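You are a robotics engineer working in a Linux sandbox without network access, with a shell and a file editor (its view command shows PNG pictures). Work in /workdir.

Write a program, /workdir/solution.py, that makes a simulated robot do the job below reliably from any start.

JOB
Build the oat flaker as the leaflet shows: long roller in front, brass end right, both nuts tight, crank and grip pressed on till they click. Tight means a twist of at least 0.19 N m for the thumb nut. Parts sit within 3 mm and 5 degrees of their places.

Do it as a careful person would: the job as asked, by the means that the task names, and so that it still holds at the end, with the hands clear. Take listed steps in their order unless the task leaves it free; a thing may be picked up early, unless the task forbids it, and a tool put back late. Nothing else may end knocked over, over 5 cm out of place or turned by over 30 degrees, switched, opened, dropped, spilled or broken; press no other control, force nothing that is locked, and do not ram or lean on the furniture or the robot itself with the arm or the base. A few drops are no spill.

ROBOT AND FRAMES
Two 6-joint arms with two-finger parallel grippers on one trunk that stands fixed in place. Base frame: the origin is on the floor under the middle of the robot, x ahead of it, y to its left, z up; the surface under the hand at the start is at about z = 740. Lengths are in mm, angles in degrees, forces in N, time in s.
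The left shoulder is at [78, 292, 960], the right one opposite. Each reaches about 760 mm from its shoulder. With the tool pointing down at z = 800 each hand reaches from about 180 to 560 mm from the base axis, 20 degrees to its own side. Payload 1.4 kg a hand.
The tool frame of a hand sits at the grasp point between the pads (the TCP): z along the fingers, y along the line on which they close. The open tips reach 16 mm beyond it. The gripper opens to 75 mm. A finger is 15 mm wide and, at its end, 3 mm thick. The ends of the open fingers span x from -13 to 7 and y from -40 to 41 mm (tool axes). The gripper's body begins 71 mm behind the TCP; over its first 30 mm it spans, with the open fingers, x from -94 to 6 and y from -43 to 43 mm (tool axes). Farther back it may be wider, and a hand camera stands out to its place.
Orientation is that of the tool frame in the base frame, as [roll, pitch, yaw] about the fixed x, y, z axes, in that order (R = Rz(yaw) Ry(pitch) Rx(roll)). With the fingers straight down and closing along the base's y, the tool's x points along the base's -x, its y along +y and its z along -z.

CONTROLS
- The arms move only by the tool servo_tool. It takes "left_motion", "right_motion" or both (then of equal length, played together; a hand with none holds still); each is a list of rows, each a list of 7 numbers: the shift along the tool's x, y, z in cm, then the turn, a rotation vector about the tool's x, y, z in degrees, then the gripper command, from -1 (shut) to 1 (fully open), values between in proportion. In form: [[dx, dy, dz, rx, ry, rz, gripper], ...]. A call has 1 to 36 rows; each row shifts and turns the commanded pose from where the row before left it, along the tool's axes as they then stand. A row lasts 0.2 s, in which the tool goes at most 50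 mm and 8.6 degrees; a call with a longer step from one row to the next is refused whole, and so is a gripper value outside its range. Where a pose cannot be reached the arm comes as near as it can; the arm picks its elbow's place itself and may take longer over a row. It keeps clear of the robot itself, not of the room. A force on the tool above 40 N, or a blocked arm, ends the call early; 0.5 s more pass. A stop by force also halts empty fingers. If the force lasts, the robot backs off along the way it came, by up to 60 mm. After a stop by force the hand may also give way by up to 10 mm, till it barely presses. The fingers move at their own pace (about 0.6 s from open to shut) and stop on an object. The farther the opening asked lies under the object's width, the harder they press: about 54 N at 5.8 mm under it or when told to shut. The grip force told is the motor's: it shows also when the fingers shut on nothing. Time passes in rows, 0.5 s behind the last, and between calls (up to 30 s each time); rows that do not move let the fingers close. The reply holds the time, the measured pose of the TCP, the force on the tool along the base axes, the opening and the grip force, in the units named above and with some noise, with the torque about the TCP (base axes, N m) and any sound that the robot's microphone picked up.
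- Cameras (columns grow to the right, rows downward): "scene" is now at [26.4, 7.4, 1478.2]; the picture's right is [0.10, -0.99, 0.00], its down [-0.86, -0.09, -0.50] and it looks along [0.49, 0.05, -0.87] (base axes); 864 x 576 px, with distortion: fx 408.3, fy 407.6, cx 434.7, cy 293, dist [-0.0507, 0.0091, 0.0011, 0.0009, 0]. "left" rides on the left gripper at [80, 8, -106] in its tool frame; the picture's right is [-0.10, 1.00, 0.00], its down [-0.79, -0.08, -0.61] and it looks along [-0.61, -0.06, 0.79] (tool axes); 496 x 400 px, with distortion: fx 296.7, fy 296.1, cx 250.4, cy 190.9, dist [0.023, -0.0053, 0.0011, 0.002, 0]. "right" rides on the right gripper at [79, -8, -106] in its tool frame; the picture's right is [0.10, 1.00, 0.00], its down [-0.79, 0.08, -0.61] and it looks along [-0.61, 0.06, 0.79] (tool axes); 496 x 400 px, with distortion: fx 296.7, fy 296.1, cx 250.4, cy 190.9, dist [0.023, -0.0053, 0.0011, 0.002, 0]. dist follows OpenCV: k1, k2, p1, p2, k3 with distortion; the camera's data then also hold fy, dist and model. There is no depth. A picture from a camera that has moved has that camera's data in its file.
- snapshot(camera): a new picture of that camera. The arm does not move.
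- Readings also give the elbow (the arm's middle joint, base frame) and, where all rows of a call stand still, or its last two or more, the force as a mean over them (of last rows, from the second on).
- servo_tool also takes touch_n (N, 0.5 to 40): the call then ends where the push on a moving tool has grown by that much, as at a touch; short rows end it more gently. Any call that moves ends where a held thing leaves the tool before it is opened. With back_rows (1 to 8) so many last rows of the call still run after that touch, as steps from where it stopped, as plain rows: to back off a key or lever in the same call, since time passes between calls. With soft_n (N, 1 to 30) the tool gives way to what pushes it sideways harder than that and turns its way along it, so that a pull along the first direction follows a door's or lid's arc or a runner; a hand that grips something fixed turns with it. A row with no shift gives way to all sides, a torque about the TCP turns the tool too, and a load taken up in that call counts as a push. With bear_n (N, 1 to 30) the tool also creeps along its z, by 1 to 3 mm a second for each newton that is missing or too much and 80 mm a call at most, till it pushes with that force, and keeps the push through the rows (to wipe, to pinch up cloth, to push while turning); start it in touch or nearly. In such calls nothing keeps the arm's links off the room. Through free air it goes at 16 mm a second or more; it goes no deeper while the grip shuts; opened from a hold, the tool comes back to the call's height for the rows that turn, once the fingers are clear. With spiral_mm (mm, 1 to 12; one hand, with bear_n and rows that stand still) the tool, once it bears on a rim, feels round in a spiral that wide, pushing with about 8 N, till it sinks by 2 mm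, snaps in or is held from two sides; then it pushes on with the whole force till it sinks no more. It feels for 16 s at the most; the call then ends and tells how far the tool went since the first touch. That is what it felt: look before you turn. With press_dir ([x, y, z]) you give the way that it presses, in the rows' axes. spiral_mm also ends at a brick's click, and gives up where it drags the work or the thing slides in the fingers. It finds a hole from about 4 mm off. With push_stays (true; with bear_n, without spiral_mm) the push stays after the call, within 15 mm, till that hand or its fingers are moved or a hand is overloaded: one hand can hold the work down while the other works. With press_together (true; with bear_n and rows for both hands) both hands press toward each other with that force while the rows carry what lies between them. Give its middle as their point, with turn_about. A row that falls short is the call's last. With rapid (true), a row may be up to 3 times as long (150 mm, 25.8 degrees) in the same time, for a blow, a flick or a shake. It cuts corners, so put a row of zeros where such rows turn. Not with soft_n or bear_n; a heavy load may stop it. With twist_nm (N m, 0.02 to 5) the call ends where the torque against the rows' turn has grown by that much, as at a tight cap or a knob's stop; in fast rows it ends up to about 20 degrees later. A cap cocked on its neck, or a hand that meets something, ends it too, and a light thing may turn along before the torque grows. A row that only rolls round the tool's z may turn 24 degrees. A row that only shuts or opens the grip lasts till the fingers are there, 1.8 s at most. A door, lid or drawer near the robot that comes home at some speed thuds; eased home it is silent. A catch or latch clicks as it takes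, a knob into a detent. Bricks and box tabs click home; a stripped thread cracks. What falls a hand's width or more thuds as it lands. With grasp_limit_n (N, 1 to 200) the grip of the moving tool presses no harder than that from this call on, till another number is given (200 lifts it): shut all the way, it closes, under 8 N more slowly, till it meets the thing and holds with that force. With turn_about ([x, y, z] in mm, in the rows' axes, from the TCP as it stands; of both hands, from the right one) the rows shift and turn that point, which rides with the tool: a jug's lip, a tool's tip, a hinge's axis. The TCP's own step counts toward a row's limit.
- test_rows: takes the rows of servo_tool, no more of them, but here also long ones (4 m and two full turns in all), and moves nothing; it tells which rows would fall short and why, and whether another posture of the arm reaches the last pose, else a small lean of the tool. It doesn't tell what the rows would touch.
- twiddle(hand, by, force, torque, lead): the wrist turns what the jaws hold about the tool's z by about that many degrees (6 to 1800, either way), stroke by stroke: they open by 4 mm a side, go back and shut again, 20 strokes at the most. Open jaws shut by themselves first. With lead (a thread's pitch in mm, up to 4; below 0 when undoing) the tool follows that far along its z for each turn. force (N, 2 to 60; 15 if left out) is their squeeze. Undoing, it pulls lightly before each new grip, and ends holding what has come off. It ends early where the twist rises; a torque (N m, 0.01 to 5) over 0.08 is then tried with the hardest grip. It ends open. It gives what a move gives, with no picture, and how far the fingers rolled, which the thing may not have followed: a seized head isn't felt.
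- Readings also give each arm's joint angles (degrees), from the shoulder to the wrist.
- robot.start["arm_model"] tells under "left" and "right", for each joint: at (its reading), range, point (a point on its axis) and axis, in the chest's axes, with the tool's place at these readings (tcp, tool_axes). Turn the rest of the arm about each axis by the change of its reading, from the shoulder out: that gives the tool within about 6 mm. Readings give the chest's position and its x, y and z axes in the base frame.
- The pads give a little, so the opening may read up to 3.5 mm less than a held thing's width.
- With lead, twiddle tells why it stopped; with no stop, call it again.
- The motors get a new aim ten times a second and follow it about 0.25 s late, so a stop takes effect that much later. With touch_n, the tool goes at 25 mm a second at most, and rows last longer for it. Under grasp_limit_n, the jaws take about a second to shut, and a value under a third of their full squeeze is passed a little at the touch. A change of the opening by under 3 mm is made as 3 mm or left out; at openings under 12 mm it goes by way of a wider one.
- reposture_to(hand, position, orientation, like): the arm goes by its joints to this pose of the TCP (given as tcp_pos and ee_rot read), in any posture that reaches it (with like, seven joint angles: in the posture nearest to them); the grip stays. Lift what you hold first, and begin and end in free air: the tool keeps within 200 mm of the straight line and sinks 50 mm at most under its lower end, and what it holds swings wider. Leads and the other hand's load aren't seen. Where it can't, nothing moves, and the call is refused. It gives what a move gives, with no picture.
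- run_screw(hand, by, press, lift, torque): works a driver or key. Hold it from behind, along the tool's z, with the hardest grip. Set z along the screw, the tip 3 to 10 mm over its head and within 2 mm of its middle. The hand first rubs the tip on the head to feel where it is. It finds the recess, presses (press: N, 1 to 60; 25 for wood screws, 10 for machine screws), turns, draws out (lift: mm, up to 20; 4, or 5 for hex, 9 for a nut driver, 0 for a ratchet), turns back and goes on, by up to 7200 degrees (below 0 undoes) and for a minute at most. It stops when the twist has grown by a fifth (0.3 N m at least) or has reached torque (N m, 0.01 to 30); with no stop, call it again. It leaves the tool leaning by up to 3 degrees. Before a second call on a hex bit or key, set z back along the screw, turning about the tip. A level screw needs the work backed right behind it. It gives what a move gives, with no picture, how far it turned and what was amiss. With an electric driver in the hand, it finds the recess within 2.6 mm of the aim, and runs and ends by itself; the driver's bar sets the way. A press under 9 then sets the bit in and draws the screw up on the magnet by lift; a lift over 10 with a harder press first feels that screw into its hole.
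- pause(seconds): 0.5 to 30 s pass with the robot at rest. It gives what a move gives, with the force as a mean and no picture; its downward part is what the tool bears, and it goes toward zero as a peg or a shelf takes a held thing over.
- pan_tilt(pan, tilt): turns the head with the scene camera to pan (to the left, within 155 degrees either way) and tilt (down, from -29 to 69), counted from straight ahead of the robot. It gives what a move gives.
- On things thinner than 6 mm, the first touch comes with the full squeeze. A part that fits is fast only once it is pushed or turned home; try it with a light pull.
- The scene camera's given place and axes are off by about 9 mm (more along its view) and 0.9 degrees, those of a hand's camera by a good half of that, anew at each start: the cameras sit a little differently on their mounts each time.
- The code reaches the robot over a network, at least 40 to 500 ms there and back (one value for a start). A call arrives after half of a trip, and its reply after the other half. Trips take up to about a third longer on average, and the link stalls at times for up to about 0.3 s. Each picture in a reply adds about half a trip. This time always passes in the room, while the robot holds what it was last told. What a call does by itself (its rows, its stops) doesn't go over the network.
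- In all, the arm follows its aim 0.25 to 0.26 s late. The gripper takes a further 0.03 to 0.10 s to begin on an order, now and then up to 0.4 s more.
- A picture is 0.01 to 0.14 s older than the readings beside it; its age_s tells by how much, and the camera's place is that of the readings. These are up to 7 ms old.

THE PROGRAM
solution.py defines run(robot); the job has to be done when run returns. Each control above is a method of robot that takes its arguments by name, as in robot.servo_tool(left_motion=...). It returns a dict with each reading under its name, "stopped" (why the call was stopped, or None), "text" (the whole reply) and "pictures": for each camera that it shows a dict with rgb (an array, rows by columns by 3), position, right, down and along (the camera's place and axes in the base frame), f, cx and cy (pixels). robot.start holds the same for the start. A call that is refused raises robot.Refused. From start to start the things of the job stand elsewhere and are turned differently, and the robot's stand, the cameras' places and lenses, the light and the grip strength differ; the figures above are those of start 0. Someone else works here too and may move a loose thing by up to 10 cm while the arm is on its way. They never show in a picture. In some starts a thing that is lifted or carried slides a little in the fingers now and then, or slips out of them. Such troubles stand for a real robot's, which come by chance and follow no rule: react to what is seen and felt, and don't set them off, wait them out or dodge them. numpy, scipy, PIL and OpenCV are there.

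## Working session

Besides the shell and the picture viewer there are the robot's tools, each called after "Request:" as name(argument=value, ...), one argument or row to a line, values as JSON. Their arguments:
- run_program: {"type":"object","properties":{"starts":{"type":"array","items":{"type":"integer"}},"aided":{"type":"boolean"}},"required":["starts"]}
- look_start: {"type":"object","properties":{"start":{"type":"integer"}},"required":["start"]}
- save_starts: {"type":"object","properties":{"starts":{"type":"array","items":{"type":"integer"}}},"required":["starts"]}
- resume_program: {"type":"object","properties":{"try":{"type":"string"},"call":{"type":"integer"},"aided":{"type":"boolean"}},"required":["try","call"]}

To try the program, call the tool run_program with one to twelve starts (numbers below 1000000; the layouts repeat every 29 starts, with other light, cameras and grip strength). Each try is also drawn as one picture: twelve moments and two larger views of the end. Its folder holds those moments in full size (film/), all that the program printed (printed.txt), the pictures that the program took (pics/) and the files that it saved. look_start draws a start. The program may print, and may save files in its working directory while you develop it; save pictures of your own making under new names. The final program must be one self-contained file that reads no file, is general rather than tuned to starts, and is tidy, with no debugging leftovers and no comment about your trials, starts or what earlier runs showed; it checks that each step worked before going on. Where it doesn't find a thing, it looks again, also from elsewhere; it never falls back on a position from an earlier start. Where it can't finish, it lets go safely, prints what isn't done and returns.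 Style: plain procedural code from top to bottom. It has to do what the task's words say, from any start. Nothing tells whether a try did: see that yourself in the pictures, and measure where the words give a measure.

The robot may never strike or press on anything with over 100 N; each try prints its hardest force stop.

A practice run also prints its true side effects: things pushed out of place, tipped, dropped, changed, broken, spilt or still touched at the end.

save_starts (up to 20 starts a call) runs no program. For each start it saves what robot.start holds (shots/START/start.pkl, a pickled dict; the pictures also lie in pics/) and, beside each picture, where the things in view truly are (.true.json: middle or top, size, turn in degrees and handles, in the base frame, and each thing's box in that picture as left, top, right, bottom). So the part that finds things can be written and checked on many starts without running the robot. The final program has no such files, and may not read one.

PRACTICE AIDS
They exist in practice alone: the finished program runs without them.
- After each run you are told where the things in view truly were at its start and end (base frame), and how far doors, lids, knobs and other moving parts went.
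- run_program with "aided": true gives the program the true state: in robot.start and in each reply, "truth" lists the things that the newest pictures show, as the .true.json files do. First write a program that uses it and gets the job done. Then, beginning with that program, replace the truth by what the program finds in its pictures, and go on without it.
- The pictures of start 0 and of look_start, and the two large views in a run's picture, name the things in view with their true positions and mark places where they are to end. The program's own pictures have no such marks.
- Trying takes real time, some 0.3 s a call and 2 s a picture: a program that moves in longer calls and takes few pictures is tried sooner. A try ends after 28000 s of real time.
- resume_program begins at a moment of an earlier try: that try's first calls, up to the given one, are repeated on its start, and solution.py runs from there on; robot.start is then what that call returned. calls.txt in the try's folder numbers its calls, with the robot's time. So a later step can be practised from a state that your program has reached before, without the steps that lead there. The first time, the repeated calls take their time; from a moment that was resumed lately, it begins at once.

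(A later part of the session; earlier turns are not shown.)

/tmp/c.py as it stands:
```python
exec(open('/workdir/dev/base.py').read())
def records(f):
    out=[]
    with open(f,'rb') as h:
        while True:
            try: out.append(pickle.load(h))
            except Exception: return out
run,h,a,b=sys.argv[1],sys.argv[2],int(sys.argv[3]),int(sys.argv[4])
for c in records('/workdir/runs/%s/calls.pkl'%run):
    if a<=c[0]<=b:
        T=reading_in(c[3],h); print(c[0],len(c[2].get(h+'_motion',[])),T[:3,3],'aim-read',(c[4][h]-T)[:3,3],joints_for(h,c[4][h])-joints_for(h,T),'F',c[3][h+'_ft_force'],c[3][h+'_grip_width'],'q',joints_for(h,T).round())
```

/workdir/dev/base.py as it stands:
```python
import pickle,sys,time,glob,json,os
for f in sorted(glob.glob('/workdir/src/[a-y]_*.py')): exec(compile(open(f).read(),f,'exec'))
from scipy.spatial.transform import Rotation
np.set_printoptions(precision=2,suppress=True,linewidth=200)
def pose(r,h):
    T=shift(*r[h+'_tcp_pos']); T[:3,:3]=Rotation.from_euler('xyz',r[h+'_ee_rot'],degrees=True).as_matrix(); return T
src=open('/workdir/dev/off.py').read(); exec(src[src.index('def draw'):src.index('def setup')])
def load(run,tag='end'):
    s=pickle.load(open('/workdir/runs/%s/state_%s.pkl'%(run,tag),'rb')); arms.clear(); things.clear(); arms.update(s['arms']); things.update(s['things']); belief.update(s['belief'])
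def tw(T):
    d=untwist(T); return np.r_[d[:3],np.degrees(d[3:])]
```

```bash
cd /workdir && export OMP_NUM_THREADS=1 OPENBLAS_NUM_THREADS=1 && python3 dev/ov.py 024_start93 3 520 147 152 154 157 162 123 && cp /tmp/m.png /tmp/m1.png && python3 dev/ov.py 024_start110 4 400 883 889 891 895 902 905 907 910 && awk '$1+0>=902 && $1+0<=925' runs/024_start110/log.txt | grep -v "confirm\|look_at  ->\|set_opening" | sed 's/  */ /g' | cut -c1-190 | head -40
```

```text
 902 2442 track hopper True m0.12/q0.81/L829/s2 m0.12/q0.81/L1025/s3 moved [-0.4 -0. 0.4 -0.1 0.3 -0.1]
 902 2442 track nut 1 True m0.41/q0.56/L168/s2 m0.43/q0.60/L167/s2 moved [-0. 0.8 -0.1 -0.1 -0.1 -0.2]
 902 2442 inspect <hopper> -> True off [ 0.3 -3.5 3.3] rot [-0.3 -0.2 -0.3] F [-4. -7. -3.] 
 902 2442 slide_on -> False off [ 0.3 -3.5 3.3] rot [-0.3 -0.2 -0.3] F [-4. -7. -3.] 
 903 2445 lead <hopper> 5..11 -> off [ 0.1 -0.7 10.5] rot [-0.2 -0.3 -0.3] F [-2. -2. -2.] 
 903 2445 line_up <hopper> 10.5
 905 2448 track hopper True m0.10/q0.81/L1046/s9 m0.13/q0.83/L1013/s2 moved [ 0.1 0.3 -0.3 0.1 -0.1 -0.1]
 905 2448 track deck False m0.00/q0.00/L0/s0 m0.00/q0.00/L0/s0 moved [ 0. 0. -0. -0. 0. 0.]
 906 2448 track hopper False m0.00/q0.00/L0/s0 m0.00/q0.00/L0/s0 moved [ 0. -0. 0. -0. 0. 0.]
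 906 2448 track base True m0.62/q0.62/L367/s0 m0.62/q0.62/L367/s0 moved [-0. -0.2 0. -0. 0. -0.2]
 906 2448 inspect <hopper> -> True off [-0.4 -0.5 14.1] rot [-0.1 0.1 -0.3] F [-1. -0. -1.] 
 906 2448 line_up -> off [-0.4 -0.5 14.1] rot [-0.1 0.1 -0.3] F [-1. -0. -1.] 
 906 2448 slide_on <hopper>
 907 2453 lead <hopper> 13..2 -> off [-0. 0.7 3.2] rot [ 0.1 0.1 -0. ] F [ 2. 3. -0.] 
 908 2456 lead <hopper> 2..-2 -> off [0.5 1. 1.8] rot [ 0.4 0.2 -0.1] F [0. 1. 1.] 
 909 2460 lead <hopper> 1*16 3.5 1.8 1.2 1 -> off [0.7 0.3 1.1] rot [ 0.1 0.6 -0.3] F [ 0. -0. 3.] 
 911 2462 track hopper True m0.12/q0.79/L826/s2 m0.11/q0.75/L779/s2 moved [-0.3 0.1 0.2 0.1 0.2 -0. ]
 911 2462 track nut 1 True m0.38/q0.59/L169/s4 m0.42/q0.64/L167/s3 moved [ 0.9 0.9 -0. -0.2 -0.1 -0.3]
 911 2462 inspect <hopper> -> True off [0.3 0.5 2. ] rot [ 0.5 0.7 -0.2] F [-2. -2. -1.] 
 911 2462 slide_on -> True off [0.3 0.5 2. ] rot [ 0.5 0.7 -0.2] F [-2. -2. -1.] 
 911 2462 slide_in -> off [0.3 0.5 2. ] rot [ 0.5 0.7 -0.2] F [-2. -2. -1.] (3s)
 911 2462 insert -> off [0.3 0.5 2. ] rot [ 0.5 0.7 -0.2] F [-2. -2. -1.] (4s)
 911 2462 let_go <hopper>
 913 2467 check_seated right hopper [0. 0. 1.] [0. 0. 1.]
 914 2467 track base False m0.00/q0.00/L0/s0 m0.00/q0.00/L0/s0 moved [ 0. -0. 0. -0. 0. 0.]
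 914 2467 find_among hopper deck ([0. 0. 1.],[0. 0. 4.],[0. 0. 7.],[ 0. 0. 13.]) 1..0 -> False 
 914 2467 find_among hopper deck ([0. 0. 5.],[ 0. 0. 10.],[ 0. 0. 15.],[ 0. 0. 20.]) 5..0 0.7 -> False 
 914 2467 look_at right [411. 47. 919.] 250 0
 915 2474 travel right [332. -41. 922.] 75 -> 
 916 2474 track deck True m0.77/q0.84/L586/s2 m0.78/q0.84/L587/s1 moved [0.3 0.5 0.2 0.1 0.1 0.5]
 916 2474 find_among hopper deck ([0. 0. 1.],[0. 0. 4.],[0. 0. 7.],[ 0. 0. 13.]) 1..0 -> False 
 916 2474 find_among hopper deck ([0. 0. 5.],[ 0. 0. 10.],[ 0. 0. 15.],[ 0. 0. 20.]) 5..0 0.7 -> False 
 917 2481 travel right [ 220. -520. 1010.] None -> 
 917 2481 look_at left [411. 47. 919.] 250 0
 918 2485 travel left [324. 118. 952.] 75 -> 
 919 2485 track deck True m0.68/q0.69/L658/s2 m0.69/q0.69/L657/s1 moved [-0.2 -1. -0.1 0.1 -0. 0. ]
 919 2485 find_among hopper deck ([0. 0. 1.],[0. 0. 4.],[0. 0. 7.],[ 0. 0. 13.]) 1..0 -> False 
 919 2485 find_among hopper deck ([0. 0. 5.],[ 0. 0. 10.],[ 0. 0. 15.],[ 0. 0. 20.]) 5..0 0.7 -> False 
 920 2491 travel left [ 220. 520. 1010.] None -> 
 920 2491 look_at right [411. 47. 919.] 250 -45
```

View /tmp/m1.png

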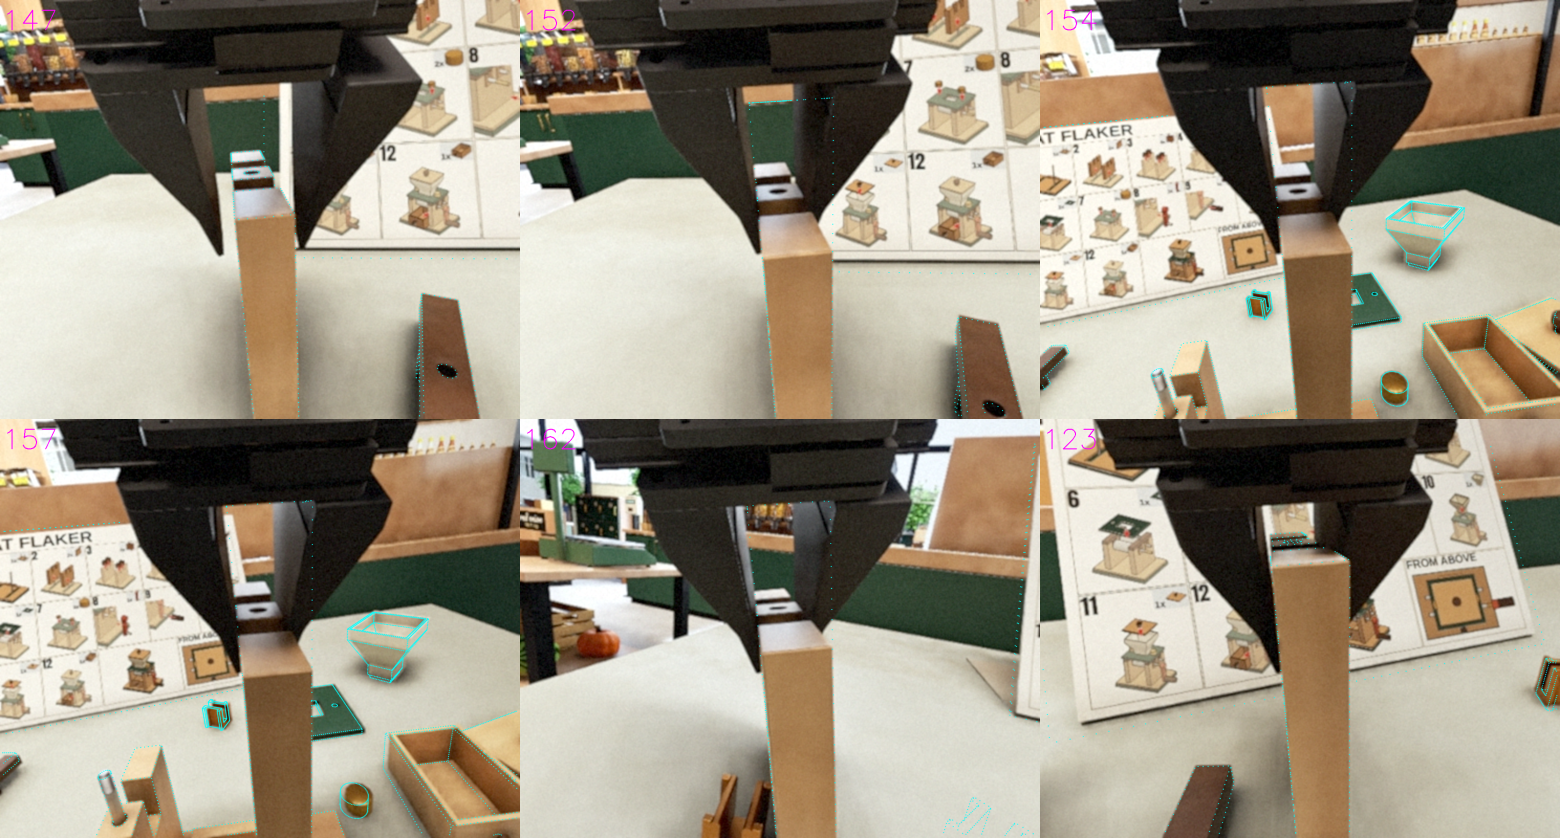

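View /tmp/m.png

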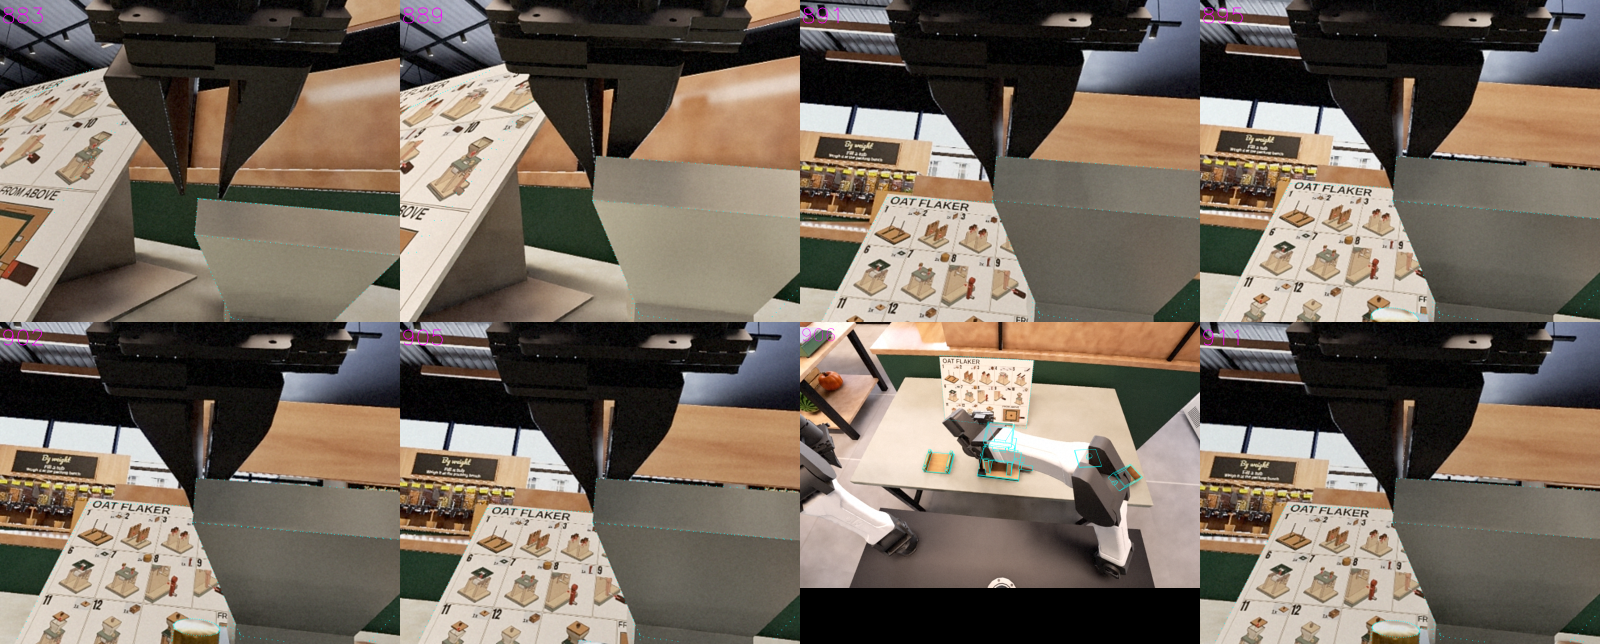

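```bash
cd /workdir && export OMP_NUM_THREADS=1 OPENBLAS_NUM_THREADS=1 && python3 /tmp/c.py 024_start93 left 143 153 | cut -c1-170; awk '$1+0>=921' runs/024_start110/log.txt | grep "MISHAP\|CALL\|search.*q0\|take \|track hopper" | sed 's/  */ /g' | cut -c1-190 | head -40; awk '$1+0>=884 && $1+0<=921' runs/024_start110/log.txt | grep CALL | cut -c1-250; python3 dev/ov.py 024_start110 4 400 914 916 919 922 924 926 928 931
```

```text
143 13 [541.8 398.  894.8] aim-read [ 2.34  0.27 -4.67] [-0.22  0.96 -0.49 -0.25 -0.52  0.27] F [-2.1, 0.2, -0.2] 33.8 q [12. 31. 74. 42. -1. -7.]
145 21 [578.1 406.8 830.7] aim-read [-0.24  0.9  -2.59] [-0.06  0.32  0.02 -0.21 -0.39  0.44] F [2.6, 1.4, -0.3] 33.8 q [12. 44. 68. 36. -2. -6.]
146 11 [576.3 407.2 834.3] aim-read [-0.29  1.4  -3.57] [ 0.09  0.48 -0.08 -0.18 -0.07  0.56] F [-5.0, -0.7, -1.0] 33.8 q [12. 43. 68. 36. -2. -6.]
148 14 [587.6 413.  811.8] aim-read [ 0.19  0.87 -2.87] [ 0.05  0.62 -0.58  0.32  0.03  0.59] F [-1.4, 0.1, -0.1] 33.8 q [12. 48. 66. 34. -2. -6.]
149 3 [587.8 412.9 812.6] aim-read [-0.01  0.97 -3.67] [-0.01  0.59 -0.3  -0.01 -0.27  0.3 ] F [-2.6, -1.4, 0.1] 17.5 q [12. 48. 66. 34. -1. -6.]
150 5 [582.1 411.2 825.9] aim-read [5.76 2.44 8.74] [ 0.07 -0.49 -0.65 -0.38 -0.04  0.53] F [-0.3, -0.6, -2.4] 17.8 q [12. 46. 64. 39. -1. -6.]
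151 3 [589.2 413.3 839.8] aim-read [4.05 1.68 6.78] [ 0.02 -0.54 -0.13 -0.65 -0.1   0.39] F [-0.1, -0.1, 0.1] 17.5 q [12. 45. 63. 39. -1. -6.]
153 28 [392.7  29.4 971.1] aim-read [ 4.54 -8.86  3.68] [ 0.22  0.81 -1.64 -0.46  1.63 -0.57] F [-6.1, 5.6, -4.1] 17.5 q [-43.  17.  75.  60. -19. -37.]
 922 2497 MISHAP the hopper is not to be seen in its place
 924 2506 track hopper True m0.37/q0.37/L872/s2 m0.57/q0.59/L1008/s8 moved [ 1.1 42.4 -2.3 -2.6 0.3 0.1]
 924 2506 take hopper [left g472 open19 cost0.4 way[-25. 1. 38.]] [ 0. 0. 20.]
 926 2512 track hopper False m0.33/q0.35/L2201/s6 m0.35/q0.36/L2207/s2 moved [-0. 0. 0. -0. -0. -0.]
 928 2515 track hopper False m0.26/q0.27/L1482/s5 m0.31/q0.40/L1327/s6 moved [ 0. 0. 0. 0. 0. -0.]
 928 2515 MISHAP the hopper was not where it had been seen
 930 2520 take hopper [left g472 open19 cost0.4 way[-25. 2. 38.]] [ 0. 0. 20.]
 932 2526 track hopper False m0.33/q0.37/L2181/s14 m0.32/q0.34/L2215/s8 moved [-0. 0. 0. 0. -0. 0.]
 934 2529 track hopper False m0.28/q0.32/L1440/s12 m0.39/q0.40/L1354/s5 moved [ 0. 0. -0. 0. -0. 0.]
 934 2529 MISHAP the hopper was not where it had been seen
 936 2534 take hopper [left g472 open19 cost0.4 way[-25. 1. 38.]] [ 0. 0. 20.]
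 938 2539 track hopper False m0.36/q0.38/L2229/s9 m0.35/q0.37/L2219/s8 moved [ 0. 0. -0. 0. -0. -0.]
 940 2544 track hopper False m0.32/q0.33/L2419/s5 m0.33/q0.34/L2432/s3 moved [-0. 0. 0. 0. 0. 0.]
 943 2553 MISHAP the fingers missed the hopper
 947 2563 take hopper [left g352 open19 cost0.5 way[-25. 1. 38.]] [ 0. 0. 20.]
 949 2569 track hopper False m0.40/q0.43/L2275/s6 m0.42/q0.43/L2218/s2 moved [-0. 0. 0. 0. 0. 0.]
 951 2572 track hopper False m0.32/q0.38/L1349/s20 m0.34/q0.37/L1455/s3 moved [-0. 0. 0. -0. -0. -0.]
 951 2572 MISHAP the hopper was not where it had been seen
 953 2578 take hopper [left g352 open19 cost0.5 way[-25. 1. 38.]] [ 0. 0. 20.]
 955 2583 track hopper False m0.40/q0.43/L2272/s7 m0.43/q0.44/L2261/s4 moved [-0. 0. -0. 0. -0. -0.]
 958 2591 track hopper False m0.34/q0.38/L2400/s9 m0.35/q0.38/L2356/s4 moved [ 0. -0. 0. 0. -0. -0.]
 961 2601 MISHAP the fingers missed the hopper
1049 2856 MISHAP no hopper is to be seen
1080 2955 CALL servo_tool {} | left joints allow a turn about the tool's z of: [180.0, -70.0] heard: thud, thud, thud, thud
1135 3113 MISHAP no hopper is to be seen
```

View /tmp/m.png

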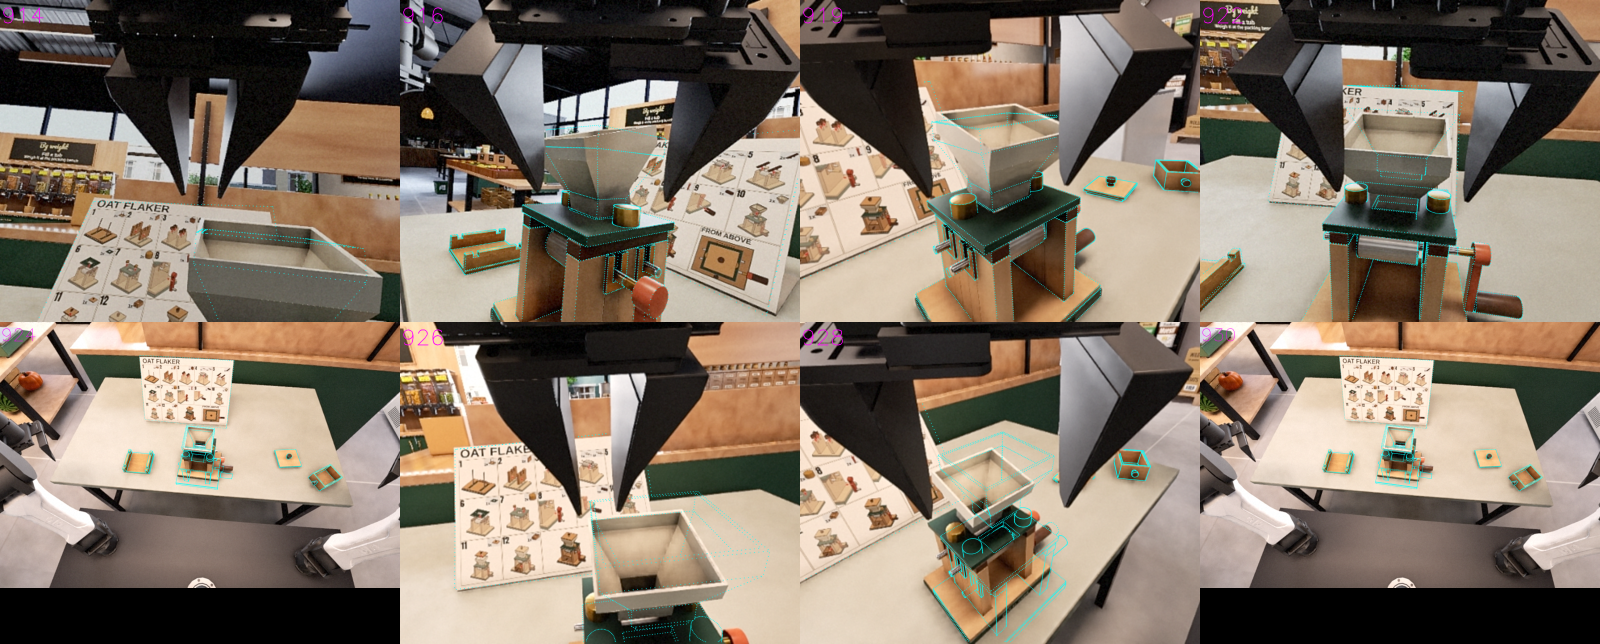

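```bash
cd /workdir && wc -l src/*.py && cat src/j_handle.py
```

```text
   164 src/a_geom.py
    49 src/b_model.py
    75 src/c_arm.py
   114 src/c_parts.py
   158 src/d_belief.py
   220 src/e_vision.py
   288 src/f_find.py
   253 src/g_move.py
   239 src/h_plan.py
   154 src/i_look.py
   461 src/j_handle.py
   142 src/k_base.py
   312 src/l_job.py
  2629 total


# ------------------------------------------------------------------ handling parts

IN_HAND = spread((0.4, 0.1, 0.4), (0.15, 0.7, 0.15))
SLID = spread((6.5, 0.4, 6.5), (0.6, 6, 0.6))
LANE = hull_of([box((-40, 220), 80, (0, 60))], 8.0)


def track_held(view, name):
    return track(view, name, name, IN_HAND, inv(things[name]["local"]), SLID)


def is_in_place(robot, hand, name):
    """Looks at a part with a hand's camera. If it is not where it was believed to be, looks for it round there."""
    view, root, point = look(robot, hand), root_of(name), middle_of(name)
    confirm(view, [other for other in near(point, 110) if root_of(other) != root])
    if track_loose(view, root) or shown(view, name) < 70 or things[name]["vouched"] or things[name]["parent"] in HANDS:
        return not turn_about(view, name, 0.25)
    if len(members_of(root)) > 1:
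        track_loose(look_at(robot, hand, point, 300), root, 8)
    elif not search(view, name, point, 130) and not search(look_at(robot, hand, point, 300), name, point, 150):
        belief["phantoms"].append((things[name]["kind"], where(name)))
        lose(name)
    things[name]["vouched"] = things[name]["found"] and np.linalg.norm(middle_of(name) - point) < 3
    return False


def check_place(robot, hand, name):
    if not is_in_place(robot, hand, name):
        raise Mishap("the %s was not where it had been seen" % name)


def examine(robot, name):
    """Looks at a loose part from close by, along its axis, to tell how it lies and which way round."""
    thing, point = things[name], middle_of(name)
    shape, hand = PARTS[thing["kind"]], nearest_hand(point)
    spin = shape["spin"] or 0
    axis, length = where(name)[:3, spin], shape["high"][spin]
    aside = (heading(axis) - heading(point - shoulder(hand)[:3, 3]) + 90) % 180 - 90
    park(robot, OTHER[hand])
    view = look_at(robot, hand, point, 150 + 1.5 * shape["radius"], np.clip(aside, -60, 60) * (abs(axis[2]) < 0.5))
    confirm(view, [other for other in near(point, 110) if other != name])
    thing["fell"], level = True, apply(where(name), shape["points"])[:, 2].min() - TABLE
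    if not search(view, name, point, 35, level=level * (level > 14)):
        check_place(robot, hand, name)
    T, reverse = inv(camera_of(view)) @ where(name), where(name) @ shift(*2 * shape["mid"]) @ turn(1, 180)
    if thing["kind"] == "bearing":
        find_among(view, name, None, [where(name), reverse], spread(1, 1))
    if thing["kind"] in ("grip", "nut"):
        end = length * (inv(T)[spin, 3] > length / 2)
        bore, rim = (np.mean([look_up(view["rgb"][None], 0, pixels(view, apply(T, ring(spin, (0, 0), radius, end)))) for radius in radii])
                     for radii in ((0.7, 1.5, 2.3), (6, 7, 8)))
        log("BORE end", end, "ratio %.2f" % (bore / rim), "eye", inv(T)[:3, 3])
        if (bore < 0.45 * rim) == (end > 0):
            regauge(name, reverse)
    thing["examined"] = True


def outside(hold, T):
    """The pose on a hold's way out from the tool pose T at which the open hand is well clear."""
    hand, world = hold["hand"], surroundings(hold["hand"])
    poses = [shift(*hold["way"] * share) @ T for share in (1.0, 1.5, 2.0, 2.5)]
    rooms = [room(robot_shapes(hand, U, hold["opening"]), world, 15) if slack(hand, U) > 0 else -1 for U in poses]
    return poses[np.argmax(np.array(rooms) - 1.5 * np.arange(4) - 99 * (np.minimum.accumulate(rooms) < 2))]


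def reach_for(robot, name, hold, grasp):
    """Brings the open fingers round a part; `grasp` is the tool's pose in the part's frame."""
    hand = hold["hand"]
    if not arms[OTHER[hand]]["holds"]:
        park(robot, OTHER[hand])
    travel(robot, hand, outside(hold, where(name) @ grasp), hold["opening"])
    arms[hand]["hold"] = hold
    for share in (0.55, 0.0):
        check_place(robot, hand, name)
        T = where(name) @ grasp
        if slack(hand, T) < -2 or room(robot_shapes(hand, T, hold["opening"]), surroundings(hand), 0, TABLE - 1) < -0.5:
            raise Mishap("the %s has to be taken another way" % name)
        settle(robot, hand, shift(*hold["way"] * share) @ T, 3.0 if share else 1.3, 2.0 if share else 1.0)


def draw_back(robot, hold):
    """Opens a hand where it is and draws it back."""
    hand = hold["hand"]
    arms[hand].update(holds=None, span=0.0, exit=outside(hold, where(hand)))
    set_opening(robot, hand, hold["opening"])
    glide(robot, hand, arms[hand]["exit"], 10)
    note_trail(hand)


def note_miss(name, grasp):
    """After a grasp has failed, like ones are shunned. A part that is missed twice running has to be looked for anew."""
    thing, shape = things[name], PARTS[things[name]["kind"]]
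    shape["grasps"]["cost"] += [0.8 * (distance < 12 and angle < 35) for distance, angle in (gap(T, grasp) for T in shape["grasps"]["pose"])]
    loosen(name, 8 * ON_TABLE, upright(where(name), shape["centre"]))
    if thing["missed"] and thing["parent"] not in HANDS:
        lose(name)
    thing["missed"] = not thing["missed"]


def take(robot, name, hold, out, giver=None):
    """Grasps a part and draws it out of its place, or has the other hand give up its hold on it."""
    hand, shape = hold["hand"], PARTS[things[name]["kind"]]
    arm, (grasp, width, fault) = arms[hand], (grasps_of(shape)[key][hold["g"]] for key in ("pose", "width", "fault"))
    regauge(name, nearest_alike(shape, where(name), hold["pose"]))
    reach_for(robot, name, hold, grasp)
    set_opening(robot, hand, 0)
    things[name]["vouched"] = False
    if arm["width"] < 0.3 or fault < LOOSE and not width - 4.5 < arm["width"] < width + 2.5:
        note_miss(name, grasp)
        raise Mishap("the fingers missed the %s" % name)
    things[name]["missed"] = False
    attach(name, hand)
    if fault < LOOSE:
        loosen(name, spread((0.5, 3, 0.5), (3, 1.0, 3)), inv(things[name]["local"]))
        expect(name, inv(grasp), spread((30, 0.25, 30), (0.6, 45, 0.6)), inv(things[name]["local"]))
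    else:
        loosen(name, spread(2, 10), inv(things[name]["local"]))
    arm.update(holds=name, span=width if fault < LOOSE else arm["width"], exit=shift(*out) @ where(hand))
    if giver:
        draw_back(robot, giver)
        park(robot, giver["hand"])
    for _ in range(2):
        if gap(where(hand), arm["exit"])[0] > 6:
            glide(robot, hand, arm["exit"], 8)
            note_trail(hand)
    track_held(look(robot, hand), name)


def set_down(robot, name, hold):
    """Puts the part that a hand holds on the table."""
    hand, shape = hold["hand"], PARTS[things[name]["kind"]]

    def tool(height):
        return shift(z=height) @ hold["pose"] @ inv(things[name]["local"])

    travel(robot, hand, tool(25))
    view = look(robot, hand)
    track_held(view, name)
    confirm(view, near(hold["pose"][:3, 3], 130))
    settle(robot, hand, tool(7), 3.0, 2.0)
    glide(robot, hand, tool(-5), 3)
    offset = apply(where(name), shape["centre"]) - apply(hold["pose"], shape["centre"])
    lay(name, shift(*offset[:2]) @ hold.get("lands", hold["pose"]), 2.0, 3.0)
    things[name].update(fell=True, examined=things[name]["examined"] or not things[name]["fell"] and things[name]["kind"] != "grip")
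    draw_back(robot, hold)
    is_in_place(robot, hand, name)


def way_out(name):
    """How a part is first lifted or drawn out."""
    thing = things[name]
    if thing["parent"]:
        way, free_at = thing["out"]
        return way * max((free_at - where(name)[:3, 3]) @ way, 20)
    return Z * (45 if thing["kind"] in ("long", "short") else 25)


def hand_over(robot, name, finals):
    """Gets a part into one of the final holds by way of the other hand. Returns that hold, or None if there is no such way."""
    start = stance(name, where(name), way_out(name))
    holds = meeting(name, start, finals)
    if not holds:
        return None
    first, giver, taker, final = holds
    take(robot, name, first, start["out"])
    for move in (travel, settle):
        move(robot, giver["hand"], giver["pose"] @ inv(things[name]["local"]))
        if not track_held(look(robot, giver["hand"]), name):
            loosen(name, 4 * IN_HAND, inv(things[name]["local"]))
    take(robot, name, taker, 0 * Z, giver)
    return final


def move_aside(robot, names, finals=(), turn_over=False):
    """Puts the first of these parts that can be moved down elsewhere. Returns whether there was one."""
    for name in names:
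        start = stance(name, where(name), way_out(name))
        holds = stopover(name, start, finals, turn_over)
        if holds:
            take(robot, name, holds[0], start["out"])
            set_down(robot, name, holds[1])
            return True
    return False


def in_the_way(shape, poses, berth):
    return [name for name in loose_things() if name not in ("base", "leaflet")
            and min(clearance(shape, T, PARTS[things[name]["kind"]], where(name), berth) for T in poses) < berth]


def clear(robot, shape, T, but):
    """Keeps a room free from now on, and moves all loose parts but one out of it. Returns how many were moved."""
    belief["reserved"].append((shape, T))
    return sum(move_aside(robot, [name]) for name in in_the_way(shape, [T], 1) if name not in (but, *FIXTURES))


def uncover(robot, name):
    """Clears a lane from a part toward the nearer shoulder. Returns whether anything was moved."""
    point = middle_of(name)
    moved = clear(robot, LANE, shift(*point[:2], TABLE) @ turn(2, heading(shoulder(nearest_hand(point))[:3, 3] - point)), name)
    belief["reserved"].pop()
    return moved > 0


def put_away(robot, hand):
    """Puts down what a hand holds, wherever that can be done with the grasp that it has."""
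    name, g = arms[hand]["holds"], arms[hand]["hold"]["g"]
    shape = PARTS[things[name]["kind"]]
    poses, crowding = spare_poses(name)
    for k, in ranked(hold_costs(shape, poses, [arms[hand]["hold"]]) + crowding, 60):
        hold = is_free(name, poses[k]) and checked_hold(stance(name, poses[k]), HANDS.index(hand), g)
        if hold:
            return set_down(robot, name, hold)
    raise Mishap("there is no room to put the %s down" % name)


def recover(robot):
    """Takes both hands out of the work and empties them."""
    for hand in HANDS[::-1]:
        arm = arms[hand]
        if not arm["holds"] and arm["opening"] < 5:
            set_opening(robot, hand, arm["hold"]["opening"])
        goal, arm["exit"] = arm["exit"], None
        if goal is not None and gap(where(hand), goal)[0] > 8:
            glide(robot, hand, goal, 6)
    for hand, arm in arms.items():
        if arm["holds"]:
            park(robot, OTHER[hand])
            put_away(robot, hand)


def spare(kind):
    """The parts of a kind that are still to be placed; one that is partly in its place comes before all others."""
    names = [name for name, thing in things.items() if thing["kind"] == kind and thing["found"] and not thing["placed"]]
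    if not names:
        raise Mishap("no %s is to be seen" % kind)
    return [name for name in names if things[name]["parent"]] or names


def fetch(robot, kind, pose, out, **wishes):
    """Takes a part of a kind so that it can be brought to a pose. Returns its name and the hold at that pose."""
    for _ in range(6):
        names = sorted(spare(kind), key=lambda name: np.linalg.norm(middle_of(name) - pose[:3, 3]))
        unsure = [name for name in names if not things[name]["examined"] and not things[name]["parent"]]
        for name in names:
            if name in unsure and (things[name]["fell"] or kind == "grip"):
                examine(robot, name)
            start, end = stance(name, where(name), way_out(name)), stance(name, pose, out, fine=True, **wishes)
            holds = common_grasp(start, end)
            if holds:
                take(robot, name, holds[0], start["out"])
                return name, holds[1]
        finals, unsure = varied_holds(end), [name for name in unsure if not things[name]["examined"]]
        if move_aside(robot, names, finals):
            continue
        if unsure:
            examine(robot, unsure[0])
            continue
        hold = hand_over(robot, names[0], finals)
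        if hold:
            return names[0], hold
        if not (move_aside(robot, names, turn_over=True) or uncover(robot, names[0]) or move_aside(robot, names)):
            break
    raise Mishap("no %s can be held as needed" % kind)


# ------------------------------------------------------------------ fitting parts together

PLAY = dict(long=spread((0.5, 0.05, 0.05), 0.05), crank=spread((0.5, 0.05, 0.05), (2, 0.1, 0.1)))


def fetch_for(robot, kind, host, seat, gates, out=Z, home=1.2, **wishes):
    """Takes a part for a seat on a host. Returns how it has to be fitted there.

    `out` leads away from the seat. The gates are the heights over it of the rims that the part has to be lined up with.
    Under the height `home` the part is in. It may stray from its way by `leeway`, and is pushed with `push` where it catches."""
    name, hold = fetch(robot, kind, where(host) @ seat, where(host)[:3, :3] @ out * (gates[0] + 22), **wishes)
    return dict(name=name, hand=hold["hand"], hold=hold, host=host, local=seat @ hold["like"], out=out, gates=gates, home=home,
                leeway=5.0, push=3.5)


def tool_over(fit, height):
    return where(fit["host"]) @ shift(*fit["out"] * height) @ fit["local"] @ inv(things[fit["name"]]["local"])


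def offset_of(fit):
    return apply(inv(where(fit["host"])), where(fit["name"])[:3, 3]) - fit["local"][:3, 3]


def height_of(fit):
    return offset_of(fit) @ fit["out"]


def is_astray(fit):
    """Whether a part has gone beside its way."""
    return np.linalg.norm(np.cross(offset_of(fit), fit["out"])) > fit["leeway"]


def inward(fit):
    return -where(fit["host"])[:3, :3] @ fit["out"]


def inspect(robot, fit):
    """Looks at a held part and at the work, with the head camera too if the hand's does not show both.
    Returns whether the part was seen."""
    held = work = False
    for camera in (fit["hand"], "scene"):
        if not (held and work):
            view = look(robot, camera)
            held |= track_held(view, fit["name"])
            work |= track_loose(view, "base")
            if fit["host"] in PLAY:
                track(view, fit["host"], fit["host"], PLAY[fit["host"]], EYE)
    return held


def lead(robot, fit, heights, push=0.0, aside=0.0, rock=0.0, swivel=0.0):
    """Aims the part at these heights over its seat, one a row, with a push behind it.

    So that it finds its fit, it is meanwhile stirred with a fading force, and rocked and swivelled by some degrees."""
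    hand, way = fit["hand"], inward(fit)
    axes = frame(where(fit["name"])[:3, 3], np.cross(way, X if abs(way[0]) < 0.7 else Y), way)
    phases, rows = dice.uniform(0, 2 * np.pi, 7), []
    for k, height in enumerate(heights):
        wave = np.sin(2 * np.pi * k / np.array([6.1, 4.6, 8.3, 6.9, 9.7, 5.3, 4.0]) + phases) * (k < len(heights) - 1)
        start = min(1, (k + 1) / 3)
        stir = start * (1 - 0.5 * k / len(heights)) * wave[:5] * (aside, aside, rock, rock, swivel)
        T = axes @ twist(spread(0, stir[2:])) @ inv(axes) @ tool_over(fit, height)
        force = axes[:3, :3] @ (*stir[:2], start * push)
        rows.append(bearing_on(hand, T, axes[:3, 3], force) + 1.3 * FRICTION * np.r_[wave[[5, 6, 6]], 0, 0, 0])
    play_joints(robot, {hand: rows})


def line_up(robot, fit, height):
    """Holds the part still, by sight, straight before its seat."""
    hand = fit["hand"]
    for _ in range(4):
        settle(robot, hand, tool_over(fit, height), tries=1)
        inspect(robot, fit)
        off = untwist(inv(where(fit["name"])) @ where(fit["host"]) @ shift(*fit["out"] * height_of(fit)) @ fit["local"])
        if np.linalg.norm(off[:3]) < 1.1 and np.degrees(np.linalg.norm(off[3:])) < 0.8:
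            return


def slide_on(robot, fit):
    """Leads a part on toward its seat, stirring it where it catches. Returns whether it came so far that it can be let go."""
    stalls, lowest = 0, np.inf
    while stalls < 3 and height_of(fit) > fit["home"] and not is_astray(fit):
        before = height_of(fit)
        lowest, gate = min(lowest, before), next((k for k, gate in enumerate(fit["gates"]) if abs(before - gate) < 2.5), None)
        if not stalls:
            goal = max(-2, before - 24, *[gate - 5 for gate in fit["gates"] if gate < before + 2])
            pace = np.clip((before - goal) / 9, 1, 3)
            lead(robot, fit, np.r_[np.arange(before - pace, goal, -pace), goal, goal, goal])
            stalls = int(before - height_of(fit) < max(1.5, min(before - goal - 3, 12)))
            continue
        if gate is None:
            lead(robot, fit, [before - 1] * 16, fit["push"] + 1.5 * (stalls - 1), 1.8, 1.2 * stalls, 1)
        else:
            lead(robot, fit, [before - 1] * 20, fit["push"], 1.2 + 0.6 * stalls, 2.0 * (stalls - 1) * (gate > 0), 2)
        stalls = 0 if lowest - height_of(fit) > 2.2 else stalls + 1
    relax(robot, fit["hand"])
    if stalls:
        inspect(robot, fit)
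    return height_of(fit) < max(fit["home"] + 1.3, fit["gates"][-1] - 6) and not is_astray(fit)


def slide_in(robot, fit):
    """Leads a part past its gates to its seat. If it sticks or goes astray, draws it back and tries anew."""
    hand, gate = fit["hand"], fit["gates"][0]
    for _ in range(8):
        if height_of(fit) > gate - 2.5:
            line_up(robot, fit, gate + 4)
        if slide_on(robot, fit):
            return
        if is_astray(fit):
            glide(robot, hand, shift(*inward(fit) * (height_of(fit) - gate - 9)) @ where(hand), 6)
        else:
            lead(robot, fit, height_of(fit) + np.array([2, 4, 6, 8, 8]))
    things[fit["name"]].update(examined=False, fell=True)
    raise Mishap("the %s would not go in" % fit["name"])


def insert(robot, fit):
    """Carries a held part to its seat and sets it in. One that slips out close by is taken to have dropped in."""
    name, hand, gate = fit["name"], fit["hand"], fit["gates"][0]
    travel(robot, hand, tool_over(fit, gate + 22))
    if not inspect(robot, fit):
        raise Mishap("the %s has shifted in the fingers" % name)
    try:
        settle(robot, hand, tool_over(fit, gate + 8), tries=1)
        slide_in(robot, fit)
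    except Mishap:
        if things[name]["found"]:
            raise
        things[name]["found"] = True


def let_go(robot, fit):
    """Leaves a part on its host."""
    things[fit["name"]]["out"] = -inward(fit), where(fit["name"])[:3, 3] + inward(fit) * (height_of(fit) - fit["gates"][0] - 22)
    attach(fit["name"], fit["host"])
    draw_back(robot, fit["hold"])


def find_among(view, name, host, poses, sd, least=0.45):
    """Believes a part to have that one of several poses on a host which fits the picture best; the first is favoured.
    Returns whether it is seen there; if not, the belief stays as it was."""
    before, cov, covers, fits = dict(things[name]), belief["cov"], covers_for(view, name), []
    for k, local in enumerate(poses):
        belief["cov"] = cov.copy()
        put(name, host, local, sd)
        fit = judged(view, name, covers)
        fits.append((fit["trust"] + 0.02 * (k == 0), fit, local, belief["cov"]))
    _, fit, things[name]["local"], belief["cov"] = max(fits, key=lambda found: found[0])
    if fit["trust"] > least:
        take_fit(fit, fit["slope"])
        return True
    things[name].update(before)
    belief["cov"] = cov
    return False


def views_of(robot, hand, name):
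    """Pictures of a part on the work: from where a hand is and then, as long as more are asked for, from round about."""
    point = middle_of(name)
    for eye, aside in ((hand, None), (hand, 0), (OTHER[hand], 0), (hand, 45 * SIDE[hand])):
        if aside is not None:
            park(robot, OTHER[eye])
        view = look(robot, eye) if aside is None else look_at(robot, eye, point, 250, aside)
        track_loose(view, "base", but=name)
        yield view


def spot_on(robot, hand, name, poses, sd):
    """Finds a part on the base in one of these poses."""
    if not any(find_among(view, name, "base", poses, sd) for view in views_of(robot, hand, name)):
        lose(name)
        raise Mishap("the %s is not where it was left" % name)


def check_seated(robot, hand, name, seat, out):
    """Makes sure by sight that a part that was let go sits in its seat."""
    host, left, doubts = things[name]["parent"], things[name]["local"], 0
    seat = nearest_alike(PARTS[things[name]["kind"]], seat, left)
    for view in views_of(robot, hand, name):
        if (find_among(view, name, host, [shift(*out * height) @ seat for height in (0, 3, 6, 12)] + [left], spread(0.6, 0.7))
                or find_among(view, name, host, [shift(*out * height) @ seat for height in range(4, 40, 5)], spread(5, 4), 0.65)):
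            distance, angle = gap(things[name]["local"], seat)
            if distance < 2.4 and angle < 4:
                expect(name, seat, spread(0.5, 0.5))
                things[name]["placed"] = True
                return
            doubts += 1
            if doubts > 1:
                raise Mishap("the %s does not sit in its place" % name)
    if not doubts:
        lose(name)
    raise Mishap("the %s is not to be seen in its place" % name)
```

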